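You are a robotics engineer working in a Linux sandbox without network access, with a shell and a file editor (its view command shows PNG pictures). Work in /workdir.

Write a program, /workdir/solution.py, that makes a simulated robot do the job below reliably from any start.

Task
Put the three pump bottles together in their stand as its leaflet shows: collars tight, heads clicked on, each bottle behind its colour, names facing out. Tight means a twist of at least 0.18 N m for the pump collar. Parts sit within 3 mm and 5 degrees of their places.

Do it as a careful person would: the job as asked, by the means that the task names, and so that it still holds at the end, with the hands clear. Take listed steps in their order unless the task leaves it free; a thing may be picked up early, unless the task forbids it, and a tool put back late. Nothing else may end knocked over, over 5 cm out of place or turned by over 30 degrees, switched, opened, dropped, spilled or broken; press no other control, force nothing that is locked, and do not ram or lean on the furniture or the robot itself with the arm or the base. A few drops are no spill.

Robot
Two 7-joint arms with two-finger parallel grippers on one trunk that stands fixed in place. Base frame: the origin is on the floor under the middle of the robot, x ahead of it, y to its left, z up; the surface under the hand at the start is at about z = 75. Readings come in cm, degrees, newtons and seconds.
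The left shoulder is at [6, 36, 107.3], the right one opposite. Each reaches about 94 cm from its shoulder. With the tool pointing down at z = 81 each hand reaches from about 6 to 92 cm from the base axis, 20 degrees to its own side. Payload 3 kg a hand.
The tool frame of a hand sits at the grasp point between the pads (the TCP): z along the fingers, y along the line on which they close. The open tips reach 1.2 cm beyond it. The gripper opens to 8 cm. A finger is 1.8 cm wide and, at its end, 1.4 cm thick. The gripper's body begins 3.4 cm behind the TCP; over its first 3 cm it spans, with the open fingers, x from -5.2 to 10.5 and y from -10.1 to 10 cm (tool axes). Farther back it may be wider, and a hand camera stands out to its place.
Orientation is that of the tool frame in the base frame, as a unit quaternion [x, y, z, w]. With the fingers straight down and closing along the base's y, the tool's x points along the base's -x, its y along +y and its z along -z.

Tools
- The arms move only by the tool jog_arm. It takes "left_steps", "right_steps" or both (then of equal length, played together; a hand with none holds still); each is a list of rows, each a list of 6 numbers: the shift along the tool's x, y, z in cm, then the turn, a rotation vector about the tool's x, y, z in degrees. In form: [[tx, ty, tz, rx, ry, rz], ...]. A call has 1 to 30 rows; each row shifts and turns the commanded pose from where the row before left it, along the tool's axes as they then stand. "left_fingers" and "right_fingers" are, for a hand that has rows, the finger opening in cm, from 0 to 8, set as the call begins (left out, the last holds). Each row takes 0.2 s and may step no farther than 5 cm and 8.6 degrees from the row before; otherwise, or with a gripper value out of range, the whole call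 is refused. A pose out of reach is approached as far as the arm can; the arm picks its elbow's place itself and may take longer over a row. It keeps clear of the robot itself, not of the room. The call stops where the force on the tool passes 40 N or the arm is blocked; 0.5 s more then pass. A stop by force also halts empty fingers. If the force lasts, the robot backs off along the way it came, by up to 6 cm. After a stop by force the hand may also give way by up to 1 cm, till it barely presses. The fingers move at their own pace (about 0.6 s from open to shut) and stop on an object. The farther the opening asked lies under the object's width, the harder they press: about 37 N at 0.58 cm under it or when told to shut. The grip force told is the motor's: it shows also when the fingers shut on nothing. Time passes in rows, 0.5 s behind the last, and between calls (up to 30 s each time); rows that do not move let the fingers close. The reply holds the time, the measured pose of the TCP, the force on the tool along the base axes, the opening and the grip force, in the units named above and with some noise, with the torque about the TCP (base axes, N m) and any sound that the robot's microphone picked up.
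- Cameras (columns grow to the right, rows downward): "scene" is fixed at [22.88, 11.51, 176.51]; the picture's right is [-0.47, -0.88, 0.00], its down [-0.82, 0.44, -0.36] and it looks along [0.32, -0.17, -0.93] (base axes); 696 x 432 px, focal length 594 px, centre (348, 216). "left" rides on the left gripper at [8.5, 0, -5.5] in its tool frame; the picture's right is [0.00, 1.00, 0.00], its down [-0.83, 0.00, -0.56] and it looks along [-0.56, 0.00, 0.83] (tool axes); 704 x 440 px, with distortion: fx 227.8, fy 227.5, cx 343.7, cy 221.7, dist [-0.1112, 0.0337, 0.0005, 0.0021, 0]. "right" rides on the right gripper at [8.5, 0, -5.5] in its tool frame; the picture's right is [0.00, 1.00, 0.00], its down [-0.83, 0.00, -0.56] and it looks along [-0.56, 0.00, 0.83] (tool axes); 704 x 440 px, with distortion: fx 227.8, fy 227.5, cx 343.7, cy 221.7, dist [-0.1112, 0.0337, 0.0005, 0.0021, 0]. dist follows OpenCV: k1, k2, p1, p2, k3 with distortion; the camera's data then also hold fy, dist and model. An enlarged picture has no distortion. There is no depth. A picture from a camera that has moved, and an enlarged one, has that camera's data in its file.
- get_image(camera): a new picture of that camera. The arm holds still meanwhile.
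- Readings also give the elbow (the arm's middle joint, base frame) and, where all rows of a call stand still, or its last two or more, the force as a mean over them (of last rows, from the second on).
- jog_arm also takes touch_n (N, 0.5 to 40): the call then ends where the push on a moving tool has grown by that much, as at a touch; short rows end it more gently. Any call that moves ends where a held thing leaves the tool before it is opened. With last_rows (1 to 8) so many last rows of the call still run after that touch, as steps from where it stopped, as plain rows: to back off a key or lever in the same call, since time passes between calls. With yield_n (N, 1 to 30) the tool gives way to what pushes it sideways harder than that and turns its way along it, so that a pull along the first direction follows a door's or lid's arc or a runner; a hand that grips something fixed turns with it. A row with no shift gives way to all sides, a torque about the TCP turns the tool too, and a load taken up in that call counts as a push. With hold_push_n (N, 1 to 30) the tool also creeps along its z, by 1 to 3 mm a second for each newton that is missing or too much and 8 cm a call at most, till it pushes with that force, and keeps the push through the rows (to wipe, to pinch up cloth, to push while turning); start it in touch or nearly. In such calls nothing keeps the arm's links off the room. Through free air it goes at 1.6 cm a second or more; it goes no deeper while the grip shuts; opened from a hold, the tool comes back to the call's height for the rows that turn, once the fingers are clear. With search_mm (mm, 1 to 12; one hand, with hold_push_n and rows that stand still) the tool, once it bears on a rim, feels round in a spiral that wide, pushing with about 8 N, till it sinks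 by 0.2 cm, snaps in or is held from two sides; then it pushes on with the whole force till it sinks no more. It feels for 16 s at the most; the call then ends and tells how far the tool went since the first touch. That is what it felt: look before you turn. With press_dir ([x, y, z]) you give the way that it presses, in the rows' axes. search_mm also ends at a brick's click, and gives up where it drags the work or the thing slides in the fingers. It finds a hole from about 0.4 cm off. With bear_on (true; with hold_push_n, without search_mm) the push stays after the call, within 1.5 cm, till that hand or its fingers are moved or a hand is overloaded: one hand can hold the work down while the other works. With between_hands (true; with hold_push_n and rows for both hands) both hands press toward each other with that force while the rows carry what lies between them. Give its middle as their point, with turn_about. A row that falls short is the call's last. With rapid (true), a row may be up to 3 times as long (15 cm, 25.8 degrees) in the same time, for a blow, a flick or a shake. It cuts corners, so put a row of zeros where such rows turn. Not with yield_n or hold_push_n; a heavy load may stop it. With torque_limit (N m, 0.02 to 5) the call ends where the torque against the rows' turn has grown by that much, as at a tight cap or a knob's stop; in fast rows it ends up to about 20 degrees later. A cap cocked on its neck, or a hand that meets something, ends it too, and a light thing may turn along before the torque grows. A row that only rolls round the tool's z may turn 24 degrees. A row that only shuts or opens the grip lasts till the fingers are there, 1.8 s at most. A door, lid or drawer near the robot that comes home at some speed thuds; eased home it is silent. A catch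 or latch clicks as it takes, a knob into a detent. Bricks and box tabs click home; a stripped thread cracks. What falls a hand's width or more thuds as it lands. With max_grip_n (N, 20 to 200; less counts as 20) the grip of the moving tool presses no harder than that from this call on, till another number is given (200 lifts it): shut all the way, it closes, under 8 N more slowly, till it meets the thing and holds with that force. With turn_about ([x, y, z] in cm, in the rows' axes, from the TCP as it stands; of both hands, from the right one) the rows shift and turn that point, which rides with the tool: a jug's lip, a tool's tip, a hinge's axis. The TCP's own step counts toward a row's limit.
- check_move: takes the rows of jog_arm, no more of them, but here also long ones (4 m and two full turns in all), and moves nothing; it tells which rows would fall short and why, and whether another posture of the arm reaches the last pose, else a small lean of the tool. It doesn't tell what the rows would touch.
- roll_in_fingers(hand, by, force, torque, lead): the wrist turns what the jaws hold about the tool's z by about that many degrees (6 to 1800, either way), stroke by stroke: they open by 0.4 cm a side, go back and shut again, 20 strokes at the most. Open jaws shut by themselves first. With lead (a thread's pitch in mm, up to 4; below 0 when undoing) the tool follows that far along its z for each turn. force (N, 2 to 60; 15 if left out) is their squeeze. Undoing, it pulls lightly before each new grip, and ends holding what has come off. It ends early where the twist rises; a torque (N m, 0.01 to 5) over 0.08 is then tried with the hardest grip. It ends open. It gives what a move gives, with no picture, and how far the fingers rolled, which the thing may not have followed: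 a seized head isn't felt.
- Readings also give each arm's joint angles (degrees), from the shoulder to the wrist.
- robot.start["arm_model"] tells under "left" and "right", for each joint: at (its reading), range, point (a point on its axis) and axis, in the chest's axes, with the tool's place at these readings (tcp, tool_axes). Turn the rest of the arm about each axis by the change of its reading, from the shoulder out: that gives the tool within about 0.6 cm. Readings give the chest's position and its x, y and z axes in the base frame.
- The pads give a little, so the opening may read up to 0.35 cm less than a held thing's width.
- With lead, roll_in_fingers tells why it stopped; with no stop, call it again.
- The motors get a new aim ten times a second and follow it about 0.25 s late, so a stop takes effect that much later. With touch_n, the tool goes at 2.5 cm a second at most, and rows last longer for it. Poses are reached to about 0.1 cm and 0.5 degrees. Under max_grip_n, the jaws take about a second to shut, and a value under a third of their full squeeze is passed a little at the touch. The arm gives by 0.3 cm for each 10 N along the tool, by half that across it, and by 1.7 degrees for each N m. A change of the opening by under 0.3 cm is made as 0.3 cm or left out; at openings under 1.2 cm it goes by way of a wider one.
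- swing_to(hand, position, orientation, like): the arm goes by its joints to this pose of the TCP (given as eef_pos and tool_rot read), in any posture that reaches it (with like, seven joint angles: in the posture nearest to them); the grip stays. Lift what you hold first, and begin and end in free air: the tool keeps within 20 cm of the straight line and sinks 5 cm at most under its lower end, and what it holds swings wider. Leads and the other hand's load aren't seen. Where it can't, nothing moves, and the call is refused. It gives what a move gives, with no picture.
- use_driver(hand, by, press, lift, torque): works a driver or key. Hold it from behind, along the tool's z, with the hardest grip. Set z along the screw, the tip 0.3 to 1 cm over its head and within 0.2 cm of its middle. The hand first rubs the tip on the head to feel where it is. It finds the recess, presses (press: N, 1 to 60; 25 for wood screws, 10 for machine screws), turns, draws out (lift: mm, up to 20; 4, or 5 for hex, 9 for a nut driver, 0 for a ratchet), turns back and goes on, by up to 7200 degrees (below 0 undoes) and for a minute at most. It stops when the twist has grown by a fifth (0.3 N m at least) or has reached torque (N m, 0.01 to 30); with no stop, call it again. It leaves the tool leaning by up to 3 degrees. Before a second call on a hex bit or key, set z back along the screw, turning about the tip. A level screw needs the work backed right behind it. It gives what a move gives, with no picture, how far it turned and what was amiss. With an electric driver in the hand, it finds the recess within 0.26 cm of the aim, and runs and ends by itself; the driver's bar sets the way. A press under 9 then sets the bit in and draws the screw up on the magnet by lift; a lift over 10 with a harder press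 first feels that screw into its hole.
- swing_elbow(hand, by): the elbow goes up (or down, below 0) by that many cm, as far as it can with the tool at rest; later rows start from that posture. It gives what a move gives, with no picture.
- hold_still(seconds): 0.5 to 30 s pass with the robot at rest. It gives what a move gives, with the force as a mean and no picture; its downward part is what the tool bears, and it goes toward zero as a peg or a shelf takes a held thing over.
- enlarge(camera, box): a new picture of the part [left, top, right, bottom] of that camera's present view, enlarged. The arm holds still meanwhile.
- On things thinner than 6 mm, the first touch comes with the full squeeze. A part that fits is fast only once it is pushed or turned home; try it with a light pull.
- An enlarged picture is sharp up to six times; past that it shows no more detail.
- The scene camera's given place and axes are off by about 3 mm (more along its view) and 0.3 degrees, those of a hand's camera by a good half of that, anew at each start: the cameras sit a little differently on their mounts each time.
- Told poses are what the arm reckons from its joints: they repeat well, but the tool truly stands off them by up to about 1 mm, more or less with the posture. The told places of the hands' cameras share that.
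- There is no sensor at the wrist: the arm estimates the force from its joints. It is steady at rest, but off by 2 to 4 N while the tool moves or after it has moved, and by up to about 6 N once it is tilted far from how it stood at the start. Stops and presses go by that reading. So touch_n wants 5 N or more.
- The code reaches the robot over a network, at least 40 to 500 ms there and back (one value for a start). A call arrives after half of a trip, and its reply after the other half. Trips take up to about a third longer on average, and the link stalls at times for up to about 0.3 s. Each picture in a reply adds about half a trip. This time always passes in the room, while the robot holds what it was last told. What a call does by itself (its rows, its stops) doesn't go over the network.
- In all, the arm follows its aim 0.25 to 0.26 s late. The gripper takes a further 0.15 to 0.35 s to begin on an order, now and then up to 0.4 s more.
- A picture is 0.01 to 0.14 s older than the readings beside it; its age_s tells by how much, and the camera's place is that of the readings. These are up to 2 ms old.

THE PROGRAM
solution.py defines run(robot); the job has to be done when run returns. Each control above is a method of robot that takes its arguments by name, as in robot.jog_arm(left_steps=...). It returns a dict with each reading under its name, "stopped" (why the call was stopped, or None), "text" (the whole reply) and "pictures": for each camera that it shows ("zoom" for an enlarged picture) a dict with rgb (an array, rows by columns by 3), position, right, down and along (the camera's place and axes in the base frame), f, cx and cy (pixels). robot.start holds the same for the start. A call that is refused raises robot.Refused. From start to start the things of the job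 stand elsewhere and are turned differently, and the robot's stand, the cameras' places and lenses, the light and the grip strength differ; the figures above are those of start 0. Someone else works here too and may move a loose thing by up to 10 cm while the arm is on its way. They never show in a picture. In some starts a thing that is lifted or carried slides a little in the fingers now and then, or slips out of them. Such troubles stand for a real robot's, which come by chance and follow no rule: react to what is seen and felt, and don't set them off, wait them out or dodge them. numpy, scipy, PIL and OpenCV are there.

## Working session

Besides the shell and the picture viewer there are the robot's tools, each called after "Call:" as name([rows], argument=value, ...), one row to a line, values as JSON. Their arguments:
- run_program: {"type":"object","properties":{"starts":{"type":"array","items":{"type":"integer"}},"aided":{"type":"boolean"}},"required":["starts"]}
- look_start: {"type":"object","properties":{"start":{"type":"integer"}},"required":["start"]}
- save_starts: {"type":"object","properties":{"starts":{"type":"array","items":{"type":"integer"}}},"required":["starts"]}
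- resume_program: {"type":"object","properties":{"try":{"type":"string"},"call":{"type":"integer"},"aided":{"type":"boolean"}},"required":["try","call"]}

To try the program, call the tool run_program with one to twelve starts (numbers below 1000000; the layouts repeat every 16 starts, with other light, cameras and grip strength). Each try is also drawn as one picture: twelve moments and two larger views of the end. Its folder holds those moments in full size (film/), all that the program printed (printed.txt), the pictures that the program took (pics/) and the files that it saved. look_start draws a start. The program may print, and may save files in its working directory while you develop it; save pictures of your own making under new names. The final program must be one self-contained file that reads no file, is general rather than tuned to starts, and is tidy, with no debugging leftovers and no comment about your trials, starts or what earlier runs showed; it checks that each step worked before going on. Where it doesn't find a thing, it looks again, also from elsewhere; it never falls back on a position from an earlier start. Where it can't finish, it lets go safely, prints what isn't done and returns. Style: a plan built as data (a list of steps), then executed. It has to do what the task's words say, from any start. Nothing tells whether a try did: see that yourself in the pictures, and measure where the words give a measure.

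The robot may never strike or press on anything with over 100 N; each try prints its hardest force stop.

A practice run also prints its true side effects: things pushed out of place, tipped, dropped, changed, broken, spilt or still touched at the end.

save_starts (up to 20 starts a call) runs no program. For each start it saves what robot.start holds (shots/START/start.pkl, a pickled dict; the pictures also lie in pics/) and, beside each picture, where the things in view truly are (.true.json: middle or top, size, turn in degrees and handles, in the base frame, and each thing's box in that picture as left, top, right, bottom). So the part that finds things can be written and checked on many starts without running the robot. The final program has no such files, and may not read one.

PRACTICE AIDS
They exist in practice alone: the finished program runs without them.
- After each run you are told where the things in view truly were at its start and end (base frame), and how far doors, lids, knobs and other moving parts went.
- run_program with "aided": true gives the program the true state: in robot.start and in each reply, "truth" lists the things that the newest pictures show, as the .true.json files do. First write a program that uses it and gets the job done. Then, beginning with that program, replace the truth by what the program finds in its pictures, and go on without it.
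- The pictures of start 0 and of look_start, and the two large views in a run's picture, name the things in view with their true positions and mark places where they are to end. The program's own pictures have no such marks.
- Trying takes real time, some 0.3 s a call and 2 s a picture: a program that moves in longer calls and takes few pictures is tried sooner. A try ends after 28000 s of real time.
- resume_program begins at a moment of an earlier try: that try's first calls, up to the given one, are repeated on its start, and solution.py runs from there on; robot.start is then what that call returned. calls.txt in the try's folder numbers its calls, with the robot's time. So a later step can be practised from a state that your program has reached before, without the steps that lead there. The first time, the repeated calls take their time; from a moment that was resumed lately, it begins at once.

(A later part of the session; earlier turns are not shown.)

```bash
cd /workdir && sed -n 1,300p src/80_job.py
```

```text
# ---------------------------------------------------------------- doing the job

# Where each hand takes its wide pictures, as x, y (to its own side), yaw and tilt over the board.
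SURVEYS = (((4.5, 5, 0, 15), (-5, 13, 0, 20), (4.5, 27, 0, 15), (-5, 37, 0, 20)),
           ((-3, 3, 0, 25), (9, 14, 50, 20), (9, 36, -70, 20), (-6, 46, 50, 20)))
# Offsets, ahead and to the left of the hand, for one try at a seat after the other.
NUDGES = ((0, 0, 0), (0, 0, 0), (0.18, 0, 0), (-0.18, 0, 0), (0, 0.11, 0), (0, -0.11, 0))
TOUCH = 6.0
TRIES = 8


def over(tool, points):
    """A tool pose raised until the fingertips are above some points."""
    return raised(tool, max(points[:, 2].max() + 1.5 - lowest([(fingers_at(1.0), tool)]), 1.5))


def holds_spring(chamber, view):
    """Whether a steep view shows the dark spring deep in a chamber, with the pale wall bare over it."""
    away = unit((chamber.top - view.camera.p) * (1, 1, 0))
    arc = np.array([turn(Z, angle) @ away for angle in range(-50, 51, 10)])
    wall, *coil = (np.median(view.sample(view.tints, chamber.top + radius * arc - depth * Z)[:, 0])
                   for radius, depth in ((0.82, 0.4), (0.2, 1.2), (0.3, 1.2), (0.4, 1.2), (0.5, 1.2)))
    trace("sunk", float(wall), wall - np.array(coil), float(wall - np.mean(coil)), angle_between(view.camera.p - chamber.top, Z))
    return wall - np.mean(coil) > 1.4


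def by_its_names(strip, view):
    """The strip's pose, turned round if a view of one of its faces shows that the coloured fields are on the other side."""
    side = math.copysign(1, strip.pose.inverse()(view.camera.p)[0])
    fields = (np.array(list(product([0.2 * side], end * side * np.arange(4.5, 9.4, 0.3), (1.3, 1.7, 2.1)))) for end in (-1, 1))
    amber, blue = (np.nanmedian(view.sample(view.tints, strip.pose(field))[:, 1]) for field in fields)
    trace("names", side, float(blue - amber))
    return strip.pose if (blue - amber > 0.6) == (side < 0) else strip.pose @ Pose(R=turn(Z, 180))


class Job:
    def __init__(self, robot):
        self.robot = robot
        self.arms = [Arm(robot, side) for side in ("left", "right")]
        self.bench = Bench()
        self.planner = Planner(self.bench, self.arms)
        self.transfers = {}             # how each step's part was brought
        self.nudges = {step: cycle(NUDGES) for step in PLAN}
        self.fast, self.done = set(), set()
        self.way_back = None            # how the held thing can be put down where it came from

    # ---- getting about

    def park(self, arm):
        if arm.aim.gap(arm.rest)[0] > 1:
            try:
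                self.follow(arm, arm.rest)
            except Trouble:
                with suppress(Trouble):
                    arm.go(arm.within_reach(at_level(arm.pose, arm.rest.p[2])), pace=0.5, touch=2 * TOUCH)
                if arm.pose.p[2] < self.bench.board.p[2] + 25:
                    raise
                arm.limber_up()
        if arm.wandered:
            arm.limber_up()

    def make_way(self, arm):
        for other in self.arms:
            if other is not arm and not other.held:
                self.park(other)

    def travel(self, arm, goal, opening=None):
        self.make_way(arm)
        self.follow(arm, goal, opening)

    def follow(self, arm, goal, opening=None):
        router = self.planner.router(arm, opening or arm.opening, arm.load)
        legs = router.route(arm.aim, goal)
        if legs is None:
            raise Trouble(f"there is no clear way for the {arm.side} arm")
        trace("route", arm.side, [leg[-1].p.round(1).tolist() for leg in legs], round(heading(goal)))
        for leg in legs:
            pace = np.clip(2 * router.room(leg, 2.3), 1.2, 3.0 if arm.held else 4.5)
            arm.go(*leg[1:], pace=pace, fingers=opening if leg is legs[-1] else None)

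    def can_travel(self, arm, goal, opening=None, then=()):
        """Whether there is a clear way to a goal, and on through some poses, that the arm can follow."""
        if legs := self.planner.router(arm, opening or arm.opening, arm.load).route(arm.aim, goal):
            self.make_way(arm)
        return bool(legs) and arm.can_follow([*(pose for leg in legs for pose in leg[1:]), *then])

    def choose(self, transfers):
        """The first of some transfers that has a clear path which its arm can follow."""
        for arm in self.arms:
            if arm.wandered:
                self.park(arm)
        for transfer in islice(transfers, 30):
            if path := self.planner.path(transfer):
                self.make_way(transfer.grasp.arm)
                if transfer.grasp.arm.can_follow(path):
                    return transfer
        return None

    # ---- looking

    def get_ready(self):
        """Calibrate the cameras and find the board."""
        for arm in self.arms:
            arm.go(at_level(arm.aim, max(arm.aim.p[2], 112)), fingers=8.0)
        for x, y in ((48, 22), (58, 20), (42, 28)):
            views = []
            for arm in self.arms:
                arm.go(hand_at((x, y * arm.sign, 112), tilt=15))
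                arm.calibrated = arm.calibrated or arm.calibrate()
                views.append(arm.enlarge((40, 0, 664, 390)))
            self.bench.board, quality = find_board(views)
            trace("board", self.bench.board, quality)
            if quality > 0.7 and all(arm.calibrated for arm in self.arms):
                break
        if quality < 0.5:
            raise Trouble("the board with the parts was not found")
        for arm in self.arms:
            arm.rest.p[1] = max(arm.rest.p[1], self.bench.board(WALL.high)[1] + 16)

    def survey(self, thorough=False):
        """Look over the whole table, and from more sides if a thing is still missing."""
        views = []
        for spots in SURVEYS:
            for arm in sorted(self.arms, key=lambda arm: -arm.aim.gap(arm.rest)[0]):
                for x, y, yaw, tilt in spots:
                    pose = arm.within_reach(self.bench.board @ hand_at((x, y * arm.sign, 28), yaw * arm.sign, tilt))
                    if self.planner.router(arm, 8.0).route(arm.aim, pose):
                        self.travel(arm, pose, 8.0)
                        views.append(arm.enlarge((88, 0, 600, 320)))
            if spots is SURVEYS[-1] or not thorough:
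                self.bench.update(views, 0.18 if spots is SURVEYS[-1] else 0.33)
                if all(thing.pose for thing in self.bench.things):
                    return

    def inspect(self, arm, hover, points, opening=None):
        """Two close pictures: from a step aside, as nearly over the points as may be, and from the hover pose.

        What the hand holds is measured anew on the way.
        """
        router = self.planner.router(arm, opening or arm.opening, arm.load)
        back, across = unit(hover.R[:, 0] * (-1, -1, 0)), unit(hover.R[:, 1] * (1, 1, 0))
        asides = [hover.shifted(by + rise * Z) for by in (6 * back, 3.5 * back, 5 * across, -5 * across, -4 * back) for rise in (1.5, 4)]
        roomy = (pose for pose in asides if arm.posture(pose)[0] < 70 and arm.strain(pose) < math.inf
                 and router.room([pose], 1.5) > 1.0 and router.room([hover, pose], 0.5) > 0.15)
        aside = next((pose for pose in roomy if self.can_travel(arm, pose, opening, [hover])), None)
        if aside is None:
            aside = raised(hover, 2)
            self.travel(arm, hover, opening)
        views, glances = [], []
        for pose in (aside, hover):
            self.travel(arm, pose, opening)
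            arm.go(pose)
            views.append(arm.look_at(points))
            glances += [arm.glance()] if arm.held else []
        if arm.held:
            self.refit_hold(arm, glances)
        return [view.behind([(arm.held.kind.shape, view.camera @ arm.mount.inverse() @ arm.hold)] if arm.held else []) for view in views]

    def peer(self, points, axes, slants):
        """A free hand's picture of some points, from a direction whose angle to one of some axes lies between two slants."""
        middle = points.mean(axis=0)
        poses = [(hand_at(middle + turn(Z, yaw) @ (ahead, aside, rise), yaw), abs(aside) / 4) for yaw in (0, 45, -45, 90, -90)
                 for ahead, rise in ((4.7, 4), (3, 8), (0, 13), (-3, 9), (-6, 12)) for aside in (0, 5, -5)]
        ways = [(extra + arm.strain(pose) + arm.aim.gap(pose)[0] / 20, arm, pose) for arm in self.arms if not arm.held for pose, extra in poses]
        for _, arm, pose in sorted(ways, key=lambda way: way[0]):
            slant = min(angle_between(pose(arm.mount.p) - middle, axis) for axis in axes)
            if slants[0] < slant < slants[1] and self.planner.router(arm, arm.opening).room([pose], 1.2) > 1 and self.can_travel(arm, pose):
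                self.travel(arm, pose)
                arm.go(pose)
                return arm.look_at(points)
        return None

    def broadside(self, kind, pose):
        """A picture of a long thing from its side, in a list that is empty if there is none to be had."""
        normal = pose.R[:, 0]
        view = kind.long and self.peer(margin(pose(kind.shape.points), 2.0), (normal, -normal), (0, 62))
        return [view] if view else []

    def sight(self, arm):
        """A hand sees a long part that it holds only end-on. Let the other measure how it hangs over the stand, along it and in height."""
        shape, held, stand = arm.held.kind.shape, arm.pose @ arm.hold, self.bench.stand
        for view in self.broadside(arm.held.kind, at_level(held, stand.top[2])):
            self.make_way(arm)
            view = view.behind(arm.bodies(arm.pose, arm.opening) + self.bench.bodies([stand]))
            seen = locate(STAND, [stand.pose], [view.behind([(shape, held)])], (0.5, 0.5, 0), (0.3, 0.3, 0.15, 0.5, 0.3, 1))
            shift = seen @ stand.pose.inverse()
            swung = [(shift @ held).turned(seen.R[:, 0], angle) for angle in np.arange(-3, 3.1, 0.75)]
            hung = locate(shape, swung, [view], (0, 0.8, 0.5), (0.01, 0.3, 0.2, 1.5, 0.05, 0.05), tries=3, axes=seen.R)
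            trace("sighted", arm.held.kind.name, "stand", seen.p - stand.pose.p, support(STAND, seen, [view.behind([(shape, held)])]), "part", (shift.inverse() @ hung).p - held.p, (shift @ held).gap(hung)[1], support(shape, hung, [view]), compare(arm.held.kind, hung))
            sketch([view.behind([(shape, held)]), view], [(STAND, seen), (shape, hung)], "sighted")
            if support(shape, hung, [view]) > 0.7:
                arm.hold = (shift @ arm.pose).inverse() @ hung

    def relocate(self, thing, views, reach=0.5, lean=4.0, play=0.0, least=0.5):
        """Fit a thing anew in close pictures; with `play` its level is measured too. Tells whether they bear it out."""
        shape, spin = thing.kind.shape, 0 if thing.kind.round and thing.pose.lean < 20 else 3
        views = [view.behind(self.bench.bodies([thing]) + self.bench.fixtures()) for view in views]
        views = [view for view in views if len(edges_of(shape, thing.pose, view).local) > 12]
        rested, fits = None if play else self.bench.rested(thing), []
        for start, play in ((rested, 0), (thing.pose, play or 0.3)):
            if start is None or not views:
                continue
            give, tilt = (0.3, lean) if play else (0.04, lean if start.lean < 10 else 0.5)
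            pose = locate(shape, [start], views, (reach, reach, play), (0.3, 0.3, give, tilt, tilt, spin), tries=4)
            if pose.lean < 5:
                pose = straightened(pose, np.vstack([edges_of(shape, start, view).local for view in views]).mean(axis=0))
                pose = refine(shape, pose, views, (0.2, 0.2, give, 0.7, 0.7, spin), reaches=(5, 3, 2.5))
            quality = min(support(shape, pose, views[-1:]), support(shape, pose, views))
            trace("relocated", thing.kind.name, pose, "moved", pose.p - thing.pose.p, play, float(quality), compare(thing.kind, pose))
            sketch(views, [(shape, pose)], thing.kind.name)
            if quality > least:
                fits.append((quality - (0.1 if play else 0), pose))
            if quality > 0.75:
                break
        if fits:
            self.bench.move(thing, max(fits, key=lambda fit: fit[0])[1])
        return bool(fits)

    def refit_hold(self, arm, views):
        """Measure how the held thing sits in the fingers; it may have slid, twisted or swung."""
        kind = arm.held.kind
        shape, spin, sway = kind.shape, 0 if kind.round else 2.5, 1.0 if kind.crisp else 0.15
        level = unit(np.cross(Y, arm.pose.R[2]))
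        pads = Pose((0, 0, 0.6), np.column_stack([level, Y, np.cross(level, Y)]))
        across, roll = (0.005, 0.1) if kind.long and abs(arm.hold.R[1, 1]) < 0.5 else (0.04, 1.0)
        kept = refine(shape, arm.hold, views, (0.07 * sway, across, 0.11, roll, 1.5 * sway, spin), frame=pads)
        moved = [arm.hold.turned(Y, angle, pads.p) for angle in (np.arange(-15, 16, 3 if shape.radius < 4 else 1.5) if kind.crisp else [0])]
        moved += [arm.hold.turned(pads.R[:, 2], angle, pads.p) for angle in range(-33, 34, 3) if spin]
        slid = locate(shape, moved, views, (0.3 * sway, 0, 1.0), (0.15 * sway, 0.04, 0.15, 1.5 * roll, 1.5 * sway, spin), axes=pads.R)
        qualities = [support(shape, hold, views) for hold in (kept, slid)]
        hold = slid if qualities[1] > qualities[0] + 0.12 else kept
        trace("hold", arm.held.kind.name, "kept", kept.p - arm.hold.p, arm.hold.gap(kept)[1], "slid", slid.p - arm.hold.p, arm.hold.gap(slid)[1], np.array(qualities), compare(arm.held.kind, arm.pose @ hold))
        sketch(views, [(shape, hold)], "held " + arm.held.kind.name)
        if max(qualities) < 0.45:
            raise Trouble(f"the {arm.held.kind.name} does not sit in the fingers as it should")
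        arm.hold = hold

    # ---- taking and letting go

    def take(self, grasp):
        """Find a thing exactly, and close the fingers on it."""
        arm, thing = grasp.arm, grasp.thing
        views = self.broadside(thing.kind, thing.pose) + self.inspect(arm, grasp.hover, margin(thing.points, 1.0), grasp.opening)
        if not self.relocate(thing, views, reach=0.8, least=0.72 if thing.kind.long else 0.58):
            self.miss(thing, f"the {thing.kind.name} is not where it was")
        if self.planner.router(arm, grasp.opening).room([grasp.tool, grasp.hover], 0.3) < -0.1:
            raise Trouble(f"there is no room to take the {thing.kind.name}")
        tool = grasp.tool if thing.pose.lean > 5 else grasp.upright_tool
        arm.go(at_level(tool, grasp.hover.p[2]), pace=1.5)
        met = all(arm.go(tool, pace=0.5, touch=TOUCH + more) and arm.pose.p[2] > tool.p[2] + 0.25 for more in (0, 1))
        if met or not arm.settle(tool):
            raise Trouble(f"the fingers met something at the {thing.kind.name}")
        arm.set_fingers(0.0)
        arm.hold = grasp.hold
        trace("gripped", thing.kind.name, arm.opening, arm.force)
        if not grasp.grip.fits(arm.opening):
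            self.miss(thing, f"the fingers did not get the {thing.kind.name}")

    def miss(self, thing, why):
        if thing in self.bench.loose():
            self.bench.lose(thing)
        raise Trouble(why)

    def lift(self, grasp):
        arm, thing = grasp.arm, grasp.thing
        lifted = self.planner.lifted(arm, arm.aim, (thing.kind.shape, grasp.hold), [thing])
        self.way_back = Transfer(grasp, thing.pose, Pose(), rim=lifted.p[2] - arm.aim.p[2] - 2.5)
        arm.held, thing.pose = thing, None
        arm.go(lifted, pace=1.0)

    def open(self, arm):
        """Open the fingers a little; what they held is taken to stay where it is."""
        if arm.held:
            arm.held.pose, arm.held = arm.pose @ arm.hold, None
        arm.set_fingers(min(arm.opening + 1.1, 8.0))

    def set_down(self, transfer):
        """Lower the held thing onto a transfer's goal and let it go."""
        arm, thing, spot = transfer.grasp.arm, transfer.grasp.thing, transfer.goal
        self.travel(arm, transfer.tool(spot, transfer.rim + 3, arm.hold))
        with suppress(Trouble):
            self.refit_hold(arm, [arm.glance()])
        arm.settle(transfer.tool(spot, transfer.rim + transfer.height + 1, arm.hold), arm.hold.p)
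        arm.go(transfer.tool(spot, transfer.height - 0.15, arm.hold), pace=0.3, touch=TOUCH)
        self.open(arm)
        thing.pose = tidied(thing.kind, at_level(thing.pose, spot.p[2]))
        arm.go(over(arm.aim, thing.points), pace=0.8)

    def stage(self, thing, step, extra=()):
        """Set a thing down where it is better placed for its step. Tells whether there was a way to."""
        transfer = self.choose(self.planner.stagings(thing, step, extra))
        if transfer:
            trace("stage", thing.kind.name, thing.pose, "to", transfer.goal, transfer.grasp.arm.side, transfer.grasp.grip.cost)
            self.take(transfer.grasp)
            self.lift(transfer.grasp)
            self.set_down(transfer)
        return bool(transfer)
```

```bash
cd /workdir && sed -n 301,600p src/80_job.py
```

```text
    def uncover(self, thing, step):
        """Move aside a loose part that keeps the hands from a thing. Tells whether one was moved."""
        blockers, room = self.planner.blockers(thing, step)
        trace("blockers", thing.kind.name, [other.kind.name for other in blockers])
        return any(self.stage(other, self.bench.last_step(other), room) for other in blockers)

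    def clear_way(self, step):
        """Move aside the loose parts that would be shut in before their turn comes."""
        bench = self.bench
        for thing in bench.loose():
            own = bench.last_step(thing)
            coming = [(other.kind.shape, bench.seat(other)) for other in PLAN[:PLAN.index(own)]
                      if other not in bench.placed and other.kind is not thing.kind]
            if thing.pose and coming and Obstacles(coming).clearance([thing.body], 12) < 12:
                if self.planner.handiness(thing, coming) > self.planner.handiness(thing) + 1.1:
                    self.stage(thing, own, coming)

    # ---- putting a part in its place

    def seat_points(self, step):
        """What a close picture of a step's seat should hold."""
        rim = raised(self.bench.seat(step), step.rim)
        return margin(rim.p[None], 2.5) if step.hosts else margin(rim(step.kind.shape.points * (1, 1, 0)), 2.0)

    def find_hosts(self, step, views):
        for host in self.bench.hosts(step):
            if not self.relocate(host, views, lean=0.3 if host is self.bench.stand else 2.0):
                self.done -= {other for other, thing in self.bench.placed.items() if thing is host}
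                raise Trouble(f"the {host.kind.name} is not where it was")

    def insert(self, transfer, step):
        """Lower the held part into its seat, looking and aiming anew whenever it meets a rim.

        A part that does not show how the rim has swung it is taken anew instead.
        """
        arm, bench = transfer.grasp.arm, self.bench
        hosts = bench.hosts(step)
        for nudge in islice(self.nudges[step], len(NUDGES) if step.kind.crisp else 1):
            views = self.inspect(arm, transfer.tool(bench.seat(step, hosts[0]), step.rim + 3, arm.hold), self.seat_points(step))
            self.find_hosts(step, views)
            self.sight(arm)
            first, last = (bench.seat(step, host).shifted(turn(Z, heading(arm.aim)) @ nudge) for host in (hosts[0], hosts[-1]))
            arm.go(transfer.tool(first, step.rim + 1.5, arm.hold), pace=1.0)
            entered = arm.settle(transfer.tool(first, step.rim + 0.3, arm.hold), arm.hold.p) and (
                self.push_in(arm, step, last, step.snug) if step.tight else self.lower(transfer, step, first, last))
            if entered or not self.back_out(arm, step, transfer.tool(first, step.rim + 3, arm.hold).p[2]):
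                bench.placed[step] = arm.held
                arm.held.pose, arm.held = arm.pose @ arm.hold, None
                return
        raise Trouble(f"the {step.kind.name} would not go in")

    def lower(self, transfer, step, first, last):
        """Lower a part along its guides until it touches, slowly past the rim. Tells whether it got deep enough."""
        arm, end = transfer.grasp.arm, max(step.stop, transfer.height)
        inside = max(step.rim - 0.6, end)
        way = [(first, height) for height in (*np.arange(step.rim + 0.18, inside, -0.12), inside)]
        way += [(last, max(inside - 0.8, end)), (last, end - (0.0 if transfer.height or step.stop > 0.8 else 0.15))]
        arm.go(*(transfer.tool(seat, height, arm.hold) for seat, height in way), pace=0.4, touch=TOUCH)
        height = arm.pose(arm.hold.p)[2] - last.p[2]
        trace("inserted", step.kind.name, "height", height, "end", end, arm.force, compare(step.kind, arm.pose @ arm.hold))
        return height < max(end, step.fall) + 0.3 or height < step.snug and self.push_in(arm, step, last)

    def push_in(self, arm, step, seat, rim=math.inf):
        """Press a part home, unless it bears on a rim. Tells whether it went in."""
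        for force in arm.press(0.15, 27):
            height = arm.pose(arm.hold.p)[2] - seat.p[2]
            if force > 6 and height > rim or force > 12 and height < 0.05:
                break
        trace("inserted", step.kind.name, "height", height, "force", force, compare(step.kind, arm.pose @ arm.hold))
        arm.ease()
        return height < rim

    def back_out(self, arm, step, level):
        """Raise a part off its seat. If it sticks in its host and lifts that along, put both back. Tells whether it came free."""
        host, stuck = self.bench.hosts(step)[0], arm.pose
        arm.go(at_level(arm.aim, level), pace=0.8)
        if step.clings:
            views = [arm.look_at(margin(self.seat_points(step), 1.5)).behind([(step.kind.shape, arm.pose @ arm.hold)] + self.bench.bodies([host]))]
            stayed, came = (support(host.kind.shape, locate(host.kind.shape, [raised(host.pose, rise)], views, (0.25, 0.25, 0.3), (0.1, 0.1, 0.1, 1, 1, 0)), views)
                            for rise in (0, level - stuck.p[2]))
            trace("back_out", float(stayed), float(came))
            if came > stayed:
                arm.go(stuck, pace=0.3, touch=TOUCH)
                return False
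        return True

    def bring(self, step):
        """Take a part for a step, by way of a free spot if need be, and lower it into its seat."""
        for _ in range(6):
            things = self.bench.candidates(step)
            if not things:
                raise Trouble(f"no {step.kind.name} was found")
            for view in self.broadside(step.kind, things[0].pose) if step.kind is STRIP_KIND else []:
                things[0].pose = by_its_names(things[0], view)
            for thing in things:
                if transfer := self.choose(self.planner.for_step(thing, step)):
                    trace("transfer", thing.kind.name, thing.pose, transfer.grasp.arm.side, "cost", transfer.grasp.grip.cost, "open", transfer.grasp.opening, "height", transfer.height)
                    self.take(transfer.grasp)
                    self.transfers[step] = transfer
                    self.lift(transfer.grasp)
                    return self.insert(transfer, step)
            if not any(remedy(thing, step) for remedy in (self.stage, self.uncover) for thing in things):
                for thing in things:
                    self.bench.lose(thing, refute=not thing.sure)
                raise Trouble(f"neither hand can take the {step.kind.name}")
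        raise Trouble(f"the {step.kind.name} could not be brought to its place")

    def tighten(self, arm, step):
        """Screw the collar down, measure the twist that it bears, and turn the bottle back square."""
        seat = self.bench.seat(step, self.bench.hosts(step)[-1])
        home = hand_at(seat(COLLAR_KIND.grips[0].tool.p), heading(arm.aim))
        self.open(arm)
        for turns in range(6):
            arm.settle(raised(home, max(step.stop - 0.2 * turns, 0)))
            if arm.screw(240):
                break
        for _ in range(3):
            arm.settle(home)
            slack = arm.torque[2]
            arm.set_fingers(0.0)
            for _ in range(20):
                pose = arm.aim.turned(Z, -2)
                arm.go(pose, pose, pose)
                if arm.torque[2] - slack > 0.33:
                    break
            loaded = arm.torque[2]
            self.open(arm)
            trace("twist", _, slack, loaded, arm.torque[2], compare(step.kind, seat))
            if loaded - arm.torque[2] > 0.22:
                self.fast.add(step)
                arm.settle(home)
                arm.set_fingers(0.0)
                arm.go(arm.aim.turned(Z, 4.5), pace=0.5)
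                return
        raise Trouble("the collar does not get tight")

    def click_on(self, arm, step):
        """Press the head straight down until it snaps onto the stem."""
        for force in arm.press(0.12, 31):
            if "snap" in arm.text or force > 31:
                self.fast.add(step)
                break
        arm.ease()

    def vantage(self, step):
        """An arm and a tool pose from which to look at a placed part: from right above, if there is room."""
        thing, grasp = self.bench.placed[step], self.transfers[step].grasp
        points = np.vstack([thing.points, self.bench.hosts(step)[-1].points])
        above = over(hand_at(thing.top), points)
        for arm in sorted(self.arms, key=lambda arm: arm is not grasp.arm):
            if arm.strain(above.shifted(3.5 * X + 1.5 * Z)) < math.inf and self.planner.router(arm, arm.opening).room([above], 1) > 0.5:
                return arm, above
        return grasp.arm, over(grasp.tool, points)

    def check(self, step):
        """Look at a placed part. Tells whether it is right down in its seat, and by how much it is turned."""
        bench, thing, transfer = self.bench, self.bench.placed[step], self.transfers[step]
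        arm, host = transfer.grasp.arm, bench.hosts(step)[-1]
        thing.pose = bench.seat(step, host) @ transfer.spin
        if arm.aim.gap(transfer.grasp.tool)[0] < 5:
            arm.go(over(arm.aim, np.vstack([thing.points, host.points])), pace=0.8)
        arm, hover = self.vantage(step)
        views = self.inspect(arm, hover, np.vstack([self.seat_points(step), thing.top]))
        if step.finish == "tighten":
            views.insert(0, arm.look_at(np.vstack([bench.stand.points, host.points])))
            self.relocate(bench.stand, views[:1], lean=0.3)
        sides = self.broadside(step.kind, thing.pose)
        if step.kind is SPRING_KIND and (steep := self.peer(margin(host.top[None], 2.0), [Z], (17, 28))):
            views.append(steep)
        self.relocate(host, views + sides, lean=0.3 if host is bench.stand else 2.0)
        thing.pose = bench.seat(step, host) @ transfer.spin
        for view in sides if step.kind is STRIP_KIND else []:
            thing.pose = by_its_names(thing, view)
        if not (holds_spring(host, views[-1]) if step.kind is SPRING_KIND else self.relocate(thing, views + sides, play=np.clip(step.rim, 0.7, 1.5))):
            bench.lose(thing)
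            self.fast.discard(step)
            raise Trouble(f"the {step.kind.name} is not seen in its place")
        off = min((bench.seat(step, base).inverse() @ thing.pose for base in (host, bench.stand)), key=lambda off: np.linalg.norm(off.p))
        turned = bench.stand.pose.inverse() @ (host if step.finish == "tighten" else thing).pose
        spin = 0.0 if step.kind.round and not step.finish else wrap(turned.yaw, 90 if step.finish == "tighten" else step.kind.period)
        trace("CHECK", str(step), off, "spin", spin)
        return abs(off.p[2]) < 0.28 and np.linalg.norm(off.p) < 0.45 and off.lean < 4.5, spin

    def do(self, step):
        """Carry out a step and see that it worked; a part that is fast but turned is set square."""
        if step not in self.bench.placed:
            self.clear_way(step)
            self.bring(step)
            arm = self.transfers[step].grasp.arm
            if step.finish:
                FINISHES[step.finish](self, arm, step)
            self.open(arm)
        for _ in range(4):
            down, spin = self.check(step)
            seated = down and (not step.finish or step in self.fast)
            if seated and abs(spin) < 3.5:
                return
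            if not step.finish and not step.snug:
                del self.bench.placed[step]
                raise Trouble(f"the {step.kind.name} does not sit in its place")
            grasp = self.transfers[step].grasp
            self.take(grasp)
            if seated:
                grasp.arm.go(grasp.arm.aim.turned(Z, -spin, grasp.thing.pose.p), pace=0.5)
            elif step.snug:
                self.push_in(grasp.arm, step, self.bench.seat(step))
            else:
                FINISHES[step.finish](self, grasp.arm, step)
            self.open(grasp.arm)
        raise Trouble(f"the {step.kind.name} does not sit in its place")

    # ---- when things go wrong

    def let_go(self):
        """Put down what is still held, where it came from or on a free spot, and open the fingers."""
        for arm in self.arms:
            if arm.held and self.way_back.grasp.grip.fits(arm.opening):
                spare = list(islice(self.planner.ways_down(self.way_back.grasp), 3))
                for transfer in spare + [self.way_back] if arm.held.kind.round else [self.way_back] + spare:
                    if arm.held:
                        with suppress(Trouble):
                            self.set_down(transfer)
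                if arm.held:
                    with suppress(Trouble):
                        arm.go(at_level(arm.aim, self.bench.board.p[2]), pace=0.3, touch=TOUCH)
            if arm.held or arm.gripping:
                arm.held = None
                self.open(arm)

    def recover(self, step, thorough):
        """Free the hands and look over the table; a part that slipped out over its seat is looked for there first."""
        self.let_go()
        transfer = self.transfers.get(step)
        if transfer and not transfer.grasp.thing.pose and step not in self.bench.placed:
            if np.linalg.norm((transfer.grasp.arm.pose(transfer.grasp.hold.p) - self.bench.seat(step).p)[:2]) < 1.5:
                self.bench.placed[step] = transfer.grasp.thing
                with suppress(Trouble):
                    self.check(step)
        self.survey(thorough)

    def work(self, plan):
        """Do the steps in their order, trying each anew after trouble."""
        troubles, unsure = dict.fromkeys(plan, 0), True
        while step := next((step for step in plan if step not in self.done), None):
            try:
                trace("STEP", str(step))
                if unsure:
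                    self.recover(step, thorough=troubles[step] > 1)
                if not self.bench.stand.pose:
                    raise Trouble("the stand was not found")
                self.do(step)
                self.done.add(step)
                unsure = False
            except (Trouble, self.robot.Refused) as trouble:
                print(f"{step}: {trouble}")
                trace("TROUBLE", str(step), trouble)
                troubles[step], unsure = troubles[step] + 1, True
                if troubles[step] == TRIES:
                    return

    def retire(self):
        self.let_go()
        for arm in sorted(self.arms, key=lambda arm: -arm.aim.gap(arm.rest)[0]):
            with suppress(Trouble):
                self.park(arm)


FINISHES = {"tighten": Job.tighten, "click on": Job.click_on}


def run(robot):
    job = Job(robot)
    try:
        job.get_ready()
        job.work(PLAN)
        job.retire()
    except Trouble as trouble:
        print(trouble)
    left = [str(step) for step in PLAN if step not in job.done]
    print("Not done: " + ", ".join(left) if left else "All steps are done.")
```

```bash
cd /workdir && cat src/50_search.py src/60_arm.py
```

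```text
# ---------------------------------------------------------------- finding things

def grid(xs, ys, z=0.0):
    return np.stack(np.broadcast_arrays(xs[:, None], ys[None, :], z), axis=-1).astype(float)


def find_board(views):
    """The pose of the pale board on the darker table, and how well the pictures bear it out."""
    rim, ways = along(ring(16, 40, 0, 0), 3.0)
    inward = np.cross(Z, ways)
    places = grid(np.arange(30.0, 85), np.arange(-30.0, 30), TABLE_LEVEL + BOARD_THICKNESS).reshape(-1, 1, 3)
    paleness = {view: np.where(view.mask(view.screens), np.nan, cv2.GaussianBlur(view.tints @ (0.5, 1, 0), (0, 0), 2)) for view in views}
    guesses = []
    for R in tipped(Z, *range(-12, 13, 2)):
        steps = [view.sample(pale, places + (rim + inward) @ R.T) - view.sample(pale, places + (rim - inward) @ R.T)
                 for view, pale in paleness.items()]
        scores = np.nansum(np.tanh(np.array(steps) / 0.2), axis=(0, 2))
        guesses += [(scores[k], Pose(places[k, 0], R)) for k in np.argsort(-scores)[:12]]
    fits = [refine(BOARD, pose, views, (1, 1, 0.5, 0, 0, 2), reaches=(10, 8, 5, 3, 2.5))
            for _, pose in sorted(guesses, key=lambda guess: -guess[0])[:8]]
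    return max(((pose, support(BOARD, pose, views)) for pose in fits), key=lambda fit: fit[1])


def floor_under(points, bodies):
    """The highest level of the bodies at each point's place."""
    levels = np.full(len(points), -np.inf)
    for shape, pose in bodies:
        local = pose.inverse()(points)
        over = np.flatnonzero(np.all((local[:, :2] > shape.low[:2]) & (local[:, :2] < shape.high[:2]), axis=1))
        for z in np.unique([solid.points[:, 2].max() for solid in shape.solids] + [hole.points[:, 2].min() for hole in shape.holes]):
            local[:, 2] = z - 0.01
            inside = over[shape.outside(local[over]) < 0]
            levels[inside] = np.maximum(levels[inside], pose.p[2] + z)
    return levels


def resting(shape, R):
    """The shape's pose when it stands so on level zero, with its middle over the origin."""
    return Pose(-(R @ shape.middle) * (1, 1, 0) - (shape.points @ R.T)[:, 2].min() * Z, R)


class Search:
    """Finds things in a set of pictures: first where their colour fills space, then by their edges."""
    CELL = 0.3

    def __init__(self, views, board):
        self.board, self.views, self.shares = board, [], {}
        wood = board(grid(np.arange(-15.0, 15), np.arange(-39.0, 39)).reshape(-1, 3))
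        means, spreads = np.float32(list(PAINTS.values())).transpose(1, 0, 2)
        for view in views:
            tints = view.sample(view.tints, wood[view.shows(wood)])
            if len(tints) > 50:
                tints = tints[np.abs(tints[:, 1] - np.percentile(tints[:, 1], 35)) < 0.15]
                off = (view.tints[::2, ::2, None] - np.median(tints, axis=0) - means) / spreads
                odds = (1 + (off ** 2).sum(axis=-1) / 6) ** -4.5 / spreads.prod(axis=1)
                self.shares[view] = odds / odds.sum(axis=-1, keepdims=True)
                self.views.append(view)
        self.cells = board(grid(np.arange(-21, 21, self.CELL), np.arange(-62, 62, self.CELL)))

    def painted(self, kind, stand, known):
        """For each view, how likely each pixel is of a kind's colours; NaN where that says nothing."""
        maps = {}
        for view in self.views:
            share, ungrey = (cv2.warpAffine(self.shares[view] @ np.float32([paint in paints for paint in PAINTS]), 2.0 * np.eye(2, 3),
                                            tuple(map(int, view.size)), borderMode=cv2.BORDER_REPLICATE)
                             for paints in (kind.paints, set(kind.paints) - {"grey"}))
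            blind = cv2.dilate(view.mask(view.screens + known), np.ones((3, 3))) | 1 - view.mask([(AIR, self.board)])
            maps[view] = np.where(blind, np.float32("nan"), np.where(cv2.dilate(view.mask(stand), np.ones((3, 3))), ungrey, share))
        return maps

    @staticmethod
    def fullness(maps, points):
        """How surely the colour fills each point, by all the views that show it."""
        votes = np.log(0.1 + 0.9 * np.array([view.sample(share, points) for view, share in maps.items()]))
        return np.exp((np.nansum(votes, axis=0) - 0.5) / (np.isfinite(votes).sum(axis=0) + 0.25))

    def sections(self, shape, pose):
        """Three levels through a shape, each with a pattern that rewards its inside and punishes its border."""
        span = self.CELL * np.arange(-(cells := math.ceil((shape.radius + 1) / self.CELL)), cells + 1)
        levels = np.linspace(0, pose(shape.points)[:, 2].max(), 14)[1:-1]
        outside = np.array([shape.filled.outside(pose.inverse()(grid(span, span, z)).reshape(-1, 3)) for z in levels])
        outside = outside.reshape(len(levels), len(span), len(span))
        volume = np.cumsum((outside < 0.05).sum(axis=(1, 2)))
        for k in np.searchsorted(volume, volume[-1] * np.array([0.12, 0.5, 0.88])):
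            inside, border = outside[k] < 0.05, (outside[k] > 0.3) & (outside[k] < 1.0)
            yield levels[k], np.float32(inside / inside.sum() - 0.8 * border / border.sum())

    def guesses(self, kind, maps, floor, count):
        """The likeliest poses of a kind for each way that it can lie, as (score, pose)."""
        found = []
        for R in kind.rests + kind.leans:
            rest = resting(kind.shape, R)
            layers = [(np.float32(self.fullness(maps, floor + level * Z)), pattern) for level, pattern in self.sections(kind.shape, rest)]
            middle = (len(layers[0][1]) - 1) / 2
            yaws = np.arange(0, kind.period if R[2, 2] > 0.99 else 360, 5 if kind.long else 15)
            scores = np.array([sum(cv2.filter2D(full, -1, cv2.warpAffine(pattern, cv2.getRotationMatrix2D((middle, middle), float(yaw), 1), pattern.shape))
                                   for full, pattern in layers) / 3 for yaw in yaws])
            best = scores.max(axis=0)
            for _ in range(count):
                i, j = np.unravel_index(best.argmax(), best.shape)
                found.append((best[i, j], Pose(floor[i, j], self.board.R @ turn(Z, yaws[scores[:, i, j].argmax()])) @ rest))
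                best[np.linalg.norm((floor - floor[i, j])[..., :2], axis=-1) < 0.5 + kind.shape.radius / 2] = -1
        return sorted(found, key=lambda guess: -guess[0])

    def best_views(self, shape, pose, known):
        points = pose(shape.skin[::len(shape.skin) // 30 + 1])
        views = [view.behind(known) for view in self.views]
        return sorted(views, key=lambda view: -view.shows(points).mean() * view.scale(pose(shape.middle)))[:4]

    def rating(self, kind, pose, maps, known):
        """From 0 to 1, how well the colours and the edges bear out a thing of a kind at a pose."""
        inside, around = [], []
        for view, share in maps.items():
            mask = view.mask([(kind.shape, pose)])
            inside.append(share[mask > 0])
            around.append(share[cv2.dilate(mask, np.ones((11, 11))) > cv2.dilate(mask, np.ones((3, 3)))])
        inside, around = (np.nansum(part) / (np.isfinite(part).sum() + 20) for part in map(np.concatenate, (inside, around)))
        return max(inside - around, 0) * support(kind.shape, pose, self.best_views(kind.shape, pose, known))

    def confirm(self, kind, pose, stand, known):
        """Fit a thing anew where it is believed to be, as (rating, pose)."""
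        return self.polish(kind, pose, self.painted(kind, stand, known), stand, known, 0.5)

    def polish(self, kind, pose, maps, stand, known, reach):
        """Fit a thing near a pose, as (rating, pose). It has to have room there, a prop if it leans, and to be clearer if it is not upright."""
        views, upright = self.best_views(kind.shape, pose, known), pose.lean < 5
        spread = (0.5, 0.5, 0.12, 1, 1, 0 if kind.round else 10) if upright else (0.4, 0.4, 0.4, 8, 8, 10)
        pose = locate(kind.shape, [pose], views, (reach, reach, 0), spread)
        solid = Obstacles([(shape, self.board) for shape in (RAILS if upright else (*FIXTURES, SLAB, TABLE))] + known)
        cramped = solid.clearance([(kind.shape, raised(pose, 0.35))], 0.1) < (-0.25 if upright else 0)
        props = Obstacles([(shape, self.board) for shape in (*FIXTURES, CURB)] + stand + known)
        adrift = kind.nearest_rest(pose)[1] > 18 and props.clearance([(kind.shape, pose)], 0.5) > 0.4
        on_table = np.all(np.abs(self.board.inverse()(pose(kind.shape.middle))[:2]) < (19.8, 55))
        return on_table * self.rating(kind, pose, maps, known) * (1.0 if upright else 0.8) * (0.5 if cramped or adrift else 1.0), pose

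    def find(self, kind, count, stand, known, refuted=()):
        """Up to `count` separate things of a kind, on the table, board or stand, as (rating, pose).

        Poses that a closer look has refuted come last.
        """
        maps, floor = self.painted(kind, stand, known), self.cells.copy()
        levels = floor_under(floor.reshape(-1, 3), [(SLAB, self.board)] + stand)
        floor[..., 2] = levels.reshape(floor.shape[:2]).clip(self.board.p[2] - BOARD_THICKNESS)
        guesses, rated, found = self.guesses(kind, maps, floor, 12), [], []

        def worth(guess):
            rating, pose = guess
            return rating * 0.5 ** sum(np.linalg.norm(pose.p - other.p) < 0.8 and angle_between(pose.R[:, 2], other.R[:, 2]) < 15 for other in refuted)

        for first in range(0, len(guesses), batch := 6 + 3 * count):
            poses = [pose for score, pose in guesses[first:first + batch] if score > 0.3 * guesses[0][0]]
            poses += [pose.turned(Z, 180, pose(kind.shape.middle)) for pose in poses if kind.period == 360 or pose.lean > 70]
            rated, found = rated + [self.polish(kind, pose, maps, stand, known, min(0.3 * kind.shape.radius, 1.8)) for pose in poses], []
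            for rating, pose in sorted(rated, key=worth, reverse=True):
                if all(np.linalg.norm((pose(kind.shape.middle) - other(kind.shape.middle))[:2]) > min(kind.shape.radius, 2) for _, other in found):
                    found.append((rating, pose))
            if sum(worth(guess) > 0.38 for guess in found) >= count:
                break
        trace("found", kind.name, [(round(q, 2), p.p.round(1).tolist(), round(p.lean)) for q, p in found[:count + 1]])
        return found[:count]


# ---------------------------------------------------------------- one arm

class Trouble(Exception):
    """Something did not go as planned."""


def heading(tool):
    return Pose(R=tool.R @ DOWN).yaw


class Arm:
    def __init__(self, robot, side):
        self.robot, self.side, self.sign = robot, side, 1 if side == "left" else -1
        self.shoulder = np.add(robot.start["chest position"], robot.start["arm_model"][side]["point"][0])
        self.lens = robot.start["pictures"][side]
        self.rest = hand_at((42, 52 * self.sign, 110))
        self.held, self.hold, self.calibrated = None, None, False
        self.read(robot.start)
        self.aim, self.usual_joints = self.pose, self.joints
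        self.mount = self.pose.inverse() @ camera_of(self.lens)

    def read(self, reply):
        self.pose = Pose(reply[f"{self.side}_eef_pos"], Rotation.from_quat(reply[f"{self.side}_tool_rot"]).as_matrix())
        self.force, self.torque, self.joints = (np.array(reply[f"{self.side}_{name}"]) for name in ("wrist_force", "torque", "joint angles"))
        self.opening, self.text = reply[f"{self.side}_grip_width"], reply["text"]
        self.gripping = reply[f"{self.side}_finger_force"] > 5
        if "left the tool" in (reply["stopped"] or ""):
            self.held = None
        return reply["stopped"]

    # ---- what it can reach and what room it takes

    def posture(self, tool):
        """With the elbow up: the wrist's distance from the shoulder, its bend downward and sideways,
        and the way from the flange back to the wrist (in the tool frame)."""
        axis = tool.R[:, 2]
        flange = tool.p - 21 * axis - self.shoulder
        outward = unit(flange * (1, 1, 0))
        stretch = np.linalg.norm(flange - 8.8 * unit(flange - (flange @ axis) * axis))
        slope = angle_between(flange, -Z) - math.degrees(math.acos(min((stretch ** 2 + 476) / (78.6 * stretch), 1))) - 14
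        lead = math.sin(math.radians(slope + 25)) * outward - math.cos(math.radians(slope + 25)) * Z
        back = unit((lead @ axis) * axis - lead)
        bend = slope - math.degrees(math.atan2(axis @ outward, -axis[2])), 90 - angle_between(axis, np.cross(Z, outward))
        return np.linalg.norm(flange + 8.8 * back), bend, back @ tool.R

    def roll(self, back):
        """How far the last joint is from the middle of its range."""
        return wrap(math.degrees(math.atan2(back[1], back[0])) + 45 * self.sign)

    def winding(self, tool):
        """The heading of a tool pose, give or take the whole turns that the last joint needs for it."""
        reach = tool.p - self.shoulder
        about = math.degrees(math.atan2(reach[1], reach[0])) - 45 * self.sign + self.roll(self.posture(tool)[2])
        return about + wrap(heading(tool) - about)

    def strain(self, tool):
        """How awkward a tool pose is; infinite if out of reach."""
        stretch, (down, sideways), back = self.posture(tool)
        roll = abs(self.roll(back))
        if stretch > 71 or stretch < 18 or roll > 145 or tool.R[2, 2] > -0.42 or down < -10 - abs(sideways) / 3:
            return math.inf
        straight = max(20 - math.hypot(max(down, 0), sideways), -down, 0)
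        return (abs(heading(tool)) / 240 + max(roll - 100, 0) / 45 + max(stretch - 66, 0) / 5 + straight / 15
                + max(-self.sign * tool.p[1], 0) / 60)

    def within_reach(self, tool):
        """The tool pose, drawn toward the shoulder if it is too far off."""
        for _ in range(3):
            tool = tool.shifted(max(self.posture(tool)[0] - 68, 0) * unit((self.shoulder - tool.p) * (1, 1, 0)))
        return tool

    def crossing(self, start, goal):
        """Poses from start to goal that roll the wrist the way that it can go."""
        first, last = self.winding(start), self.winding(goal)
        unturned = start.turned(Z, -first), goal.turned(Z, -last)
        shares = np.linspace(0, 1, 2 + int(abs(last - first) / 35))[1:-1]
        between = [unturned[0].toward(unturned[1], share).turned(Z, first + share * (last - first)) for share in shares]
        return [start, *map(self.within_reach, between), goal]

    def bodies(self, tool, opening, load=None):
        """The hand and wrist at a tool pose, with a load given as a shape and its pose in the tool frame."""
        back = self.posture(tool)[2]
        wrist = tool @ Pose(R=np.column_stack([back, np.cross(Z, back), Z]))
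        bodies = [(fingers_at(round(opening, 1)), tool), (PALM, tool), (CAMERA_HOUSING, tool), (WRIST, wrist)]
        return bodies + ([(load[0], tool @ load[1])] if load else [])

    @property
    def load(self):
        return self.held and (self.held.kind.shape, self.hold)

    def can_follow(self, poses):
        reply = self.robot.check_move(**{f"{self.side}_steps": self.rows(poses, math.inf)})
        if "fall short" in reply["text"]:
            trace("check_move", self.side, reply["text"][:300])
            return False
        return True

    # ---- moving

    def rows(self, poses, pace):
        """Rows from the present aim through some poses, none longer than `pace` cm."""
        rows, last = [], self.aim
        for pose in poses:
            distance, angle = last.gap(pose)
            count = max(1, math.ceil(distance / pace), math.ceil(angle / (4 + pace)))
            for k in range(count):
                rows.append(last.toward(pose, k / count).inverse() @ last.toward(pose, (k + 1) / count))
            last = pose
        return [[*row.p.tolist(), *Rotation.from_matrix(row.R).as_rotvec(degrees=True).tolist()] for row in rows]

    def jog(self, poses, pace, **options):
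        """Send the rows through some poses. Tells whether a touch that was asked for ended them."""
        rows = self.rows(poses, pace)
        options = {name: value for name, value in options.items() if value is not None}
        for first in range(0, len(rows), 30):
            stop = self.read(self.robot.jog_arm(**{f"{self.side}_steps": rows[first:first + 30]}, **options))
            if stop:
                trace("stop", self.side, stop[:90], self.pose.p, "for", poses[-1].p, self.force)
                self.aim = self.pose
                if "force on the tool changed" in stop:
                    return True
                raise Trouble(f"the {self.side} arm stopped: {stop}")
        self.aim = poses[-1]
        return False

    def go(self, *poses, pace=4.5, fingers=None, touch=None):
        """Move through some poses. Tells whether a touch of so many newtons ended the move."""
        touched = self.jog(poses, pace, touch_n=touch, **{f"{self.side}_fingers": fingers})
        distance, angle = self.pose.gap(self.aim)
        if distance > 0.5 or angle > 2 or "out of reach" in self.text:
            trace("short", self.side, self.pose.p, "for", self.aim.p, angle, self.joints)
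            self.aim = self.pose
            if distance > 2 or angle > 8:
                raise Trouble(f"the {self.side} arm fell short")
        return touched

    def settle(self, goal, point=(0, 0, 0), pace=1.0):
        """Bring the tool to a pose, and a point that rides with it to within the arm's play. Tells whether nothing held it back."""
        idle = self.force
        self.go(goal, goal, pace=pace)
        for _ in range(4):
            miss = goal(point) - self.pose(point)
            if np.linalg.norm(self.force - idle) > 9:
                return False
            if np.linalg.norm(miss[:2]) < 0.035 and abs(miss[2]) < 0.07 and self.pose.gap(goal)[1] < 0.6:
                break
            self.aim = self.pose.toward(goal, 0.25)
            self.go(goal, goal)
        trace("settled", _, goal(point) - self.pose(point), self.pose.gap(goal)[1])
        return self.pose.gap(goal)[0] < 0.3

    def press(self, stride, most):
        """Push straight down stride by stride, up to a force. Yields the force after each stride."""
        start, idle = self.pose, self.force[2]
        for _ in range(30):
            pose = self.aim.shifted(0.5 * (start.p - self.pose.p) * (1, 1, 0) - stride * Z)
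            self.jog([pose] * 3, 1.0)
            trace("press", self.pose.p, self.force, "snap" in self.text)
            yield self.force[2] - idle
            if self.force[2] - idle > most:
                return

    def ease(self):
        """Stop pushing, but stay."""
        self.jog([raised(self.pose, -0.05)], 0.3)

    @property
    def wandered(self):
        """Whether the elbow or the wrist has drifted far from its usual posture."""
        return np.any(np.abs(self.joints - self.usual_joints)[[0, 2, 4]] > (50, 55, 80))

    def limber_up(self):
        with suppress(self.robot.Refused):
            self.read(self.robot.swing_to(hand=self.side, position=self.rest.p.tolist(), like=self.usual_joints.tolist(),
                                          orientation=Rotation.from_matrix(self.rest.R).as_quat().tolist()))
            trace("swung", self.side, self.pose, self.joints)
            self.aim = self.pose

    def screw(self, degrees):
        """Turn what stands between the fingers down its thread, and bring the hand back. Tells whether it met a stop."""
        before = self.joints[6]
        stop = self.read(self.robot.roll_in_fingers(hand=self.side, by=degrees, force=25, torque=0.28, lead=3))
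        self.aim, back = self.pose, self.sign * (before - self.joints[6])
        trace("rolled", stop, self.pose.p, heading(self.pose), back, self.text[-120:].replace("\n", " | "))
        self.go(*(self.pose.turned(Z, share * back) for share in (1 / 3, 2 / 3, 1)))
        return bool(stop)

    def set_fingers(self, opening):
        self.go(self.aim, fingers=opening)

    # ---- looking

    def enlarge(self, box):
        picture = self.robot.enlarge(camera=self.side, box=[round(v) for v in box])["pictures"]["zoom"]
        return View(picture, self.pose @ self.mount, self.bodies(self.pose, self.opening)[:2])

    def look_at(self, points):
        """An enlarged picture that holds some points."""
        local = (self.pose @ self.mount).inverse()(points)
        flat = (local[:, :2] / np.maximum(local[:, 2:], 1)).clip(-1.7, 1.7)
        square = (flat ** 2).sum(axis=1, keepdims=True)
        k1, k2 = self.lens.get("dist", (0, 0))[:2]
        pixels = flat * (1 + k1 * square + k2 * square ** 2) * self.lens["f"] + (self.lens["cx"], self.lens["cy"])
        size = np.array(self.lens["rgb"].shape[1::-1])
        half = size / 2 * np.clip(((np.ptp(pixels, axis=0) + 30) / size).max(), 0.2, 1)
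        middle = np.clip((pixels.min(axis=0) + pixels.max(axis=0)) / 2, half, size - half)
        return self.enlarge([*(middle - half), *(middle + half)])

    def own(self, view):
        """A view of this hand's camera in the tool frame."""
        view = copy.copy(view)
        view.camera, view.screens = self.mount, [(shape, Pose()) for shape, _ in view.screens[:2]]
        return view

    def glance(self):
        """A picture of the held thing, in the tool frame."""
        return self.own(self.look_at(margin((self.pose @ self.hold)(self.held.kind.shape.points), 1.0)))

    def calibrate(self):
        """Find from the picture of the open fingers how the camera sits on the hand. Tells how well that went."""
        lines = finger_lines(self.opening)
        view = self.own(self.look_at(self.pose(np.vstack([1.35 * lines.points, lines.points]))))
        view.screens = []
        shifts = np.array(list(product(np.arange(-0.6, 0.61, 0.05), repeat=3)))
        pose = Pose(shifts[edge_scores(lines, Pose(), shifts, [view], 2.0).argmax()])
        pose = refine(lines, pose, [view], (0.3, 0.3, 0.3, 0, 0, 0.3), frame=self.mount, reaches=(5, 3, 2.5, 2.5))
        quality = support(lines, pose, [view])
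        trace("calibrated", self.side, pose, quality)
        if quality > 0.7:
            self.mount = pose.inverse() @ self.mount
        return quality > 0.7
```

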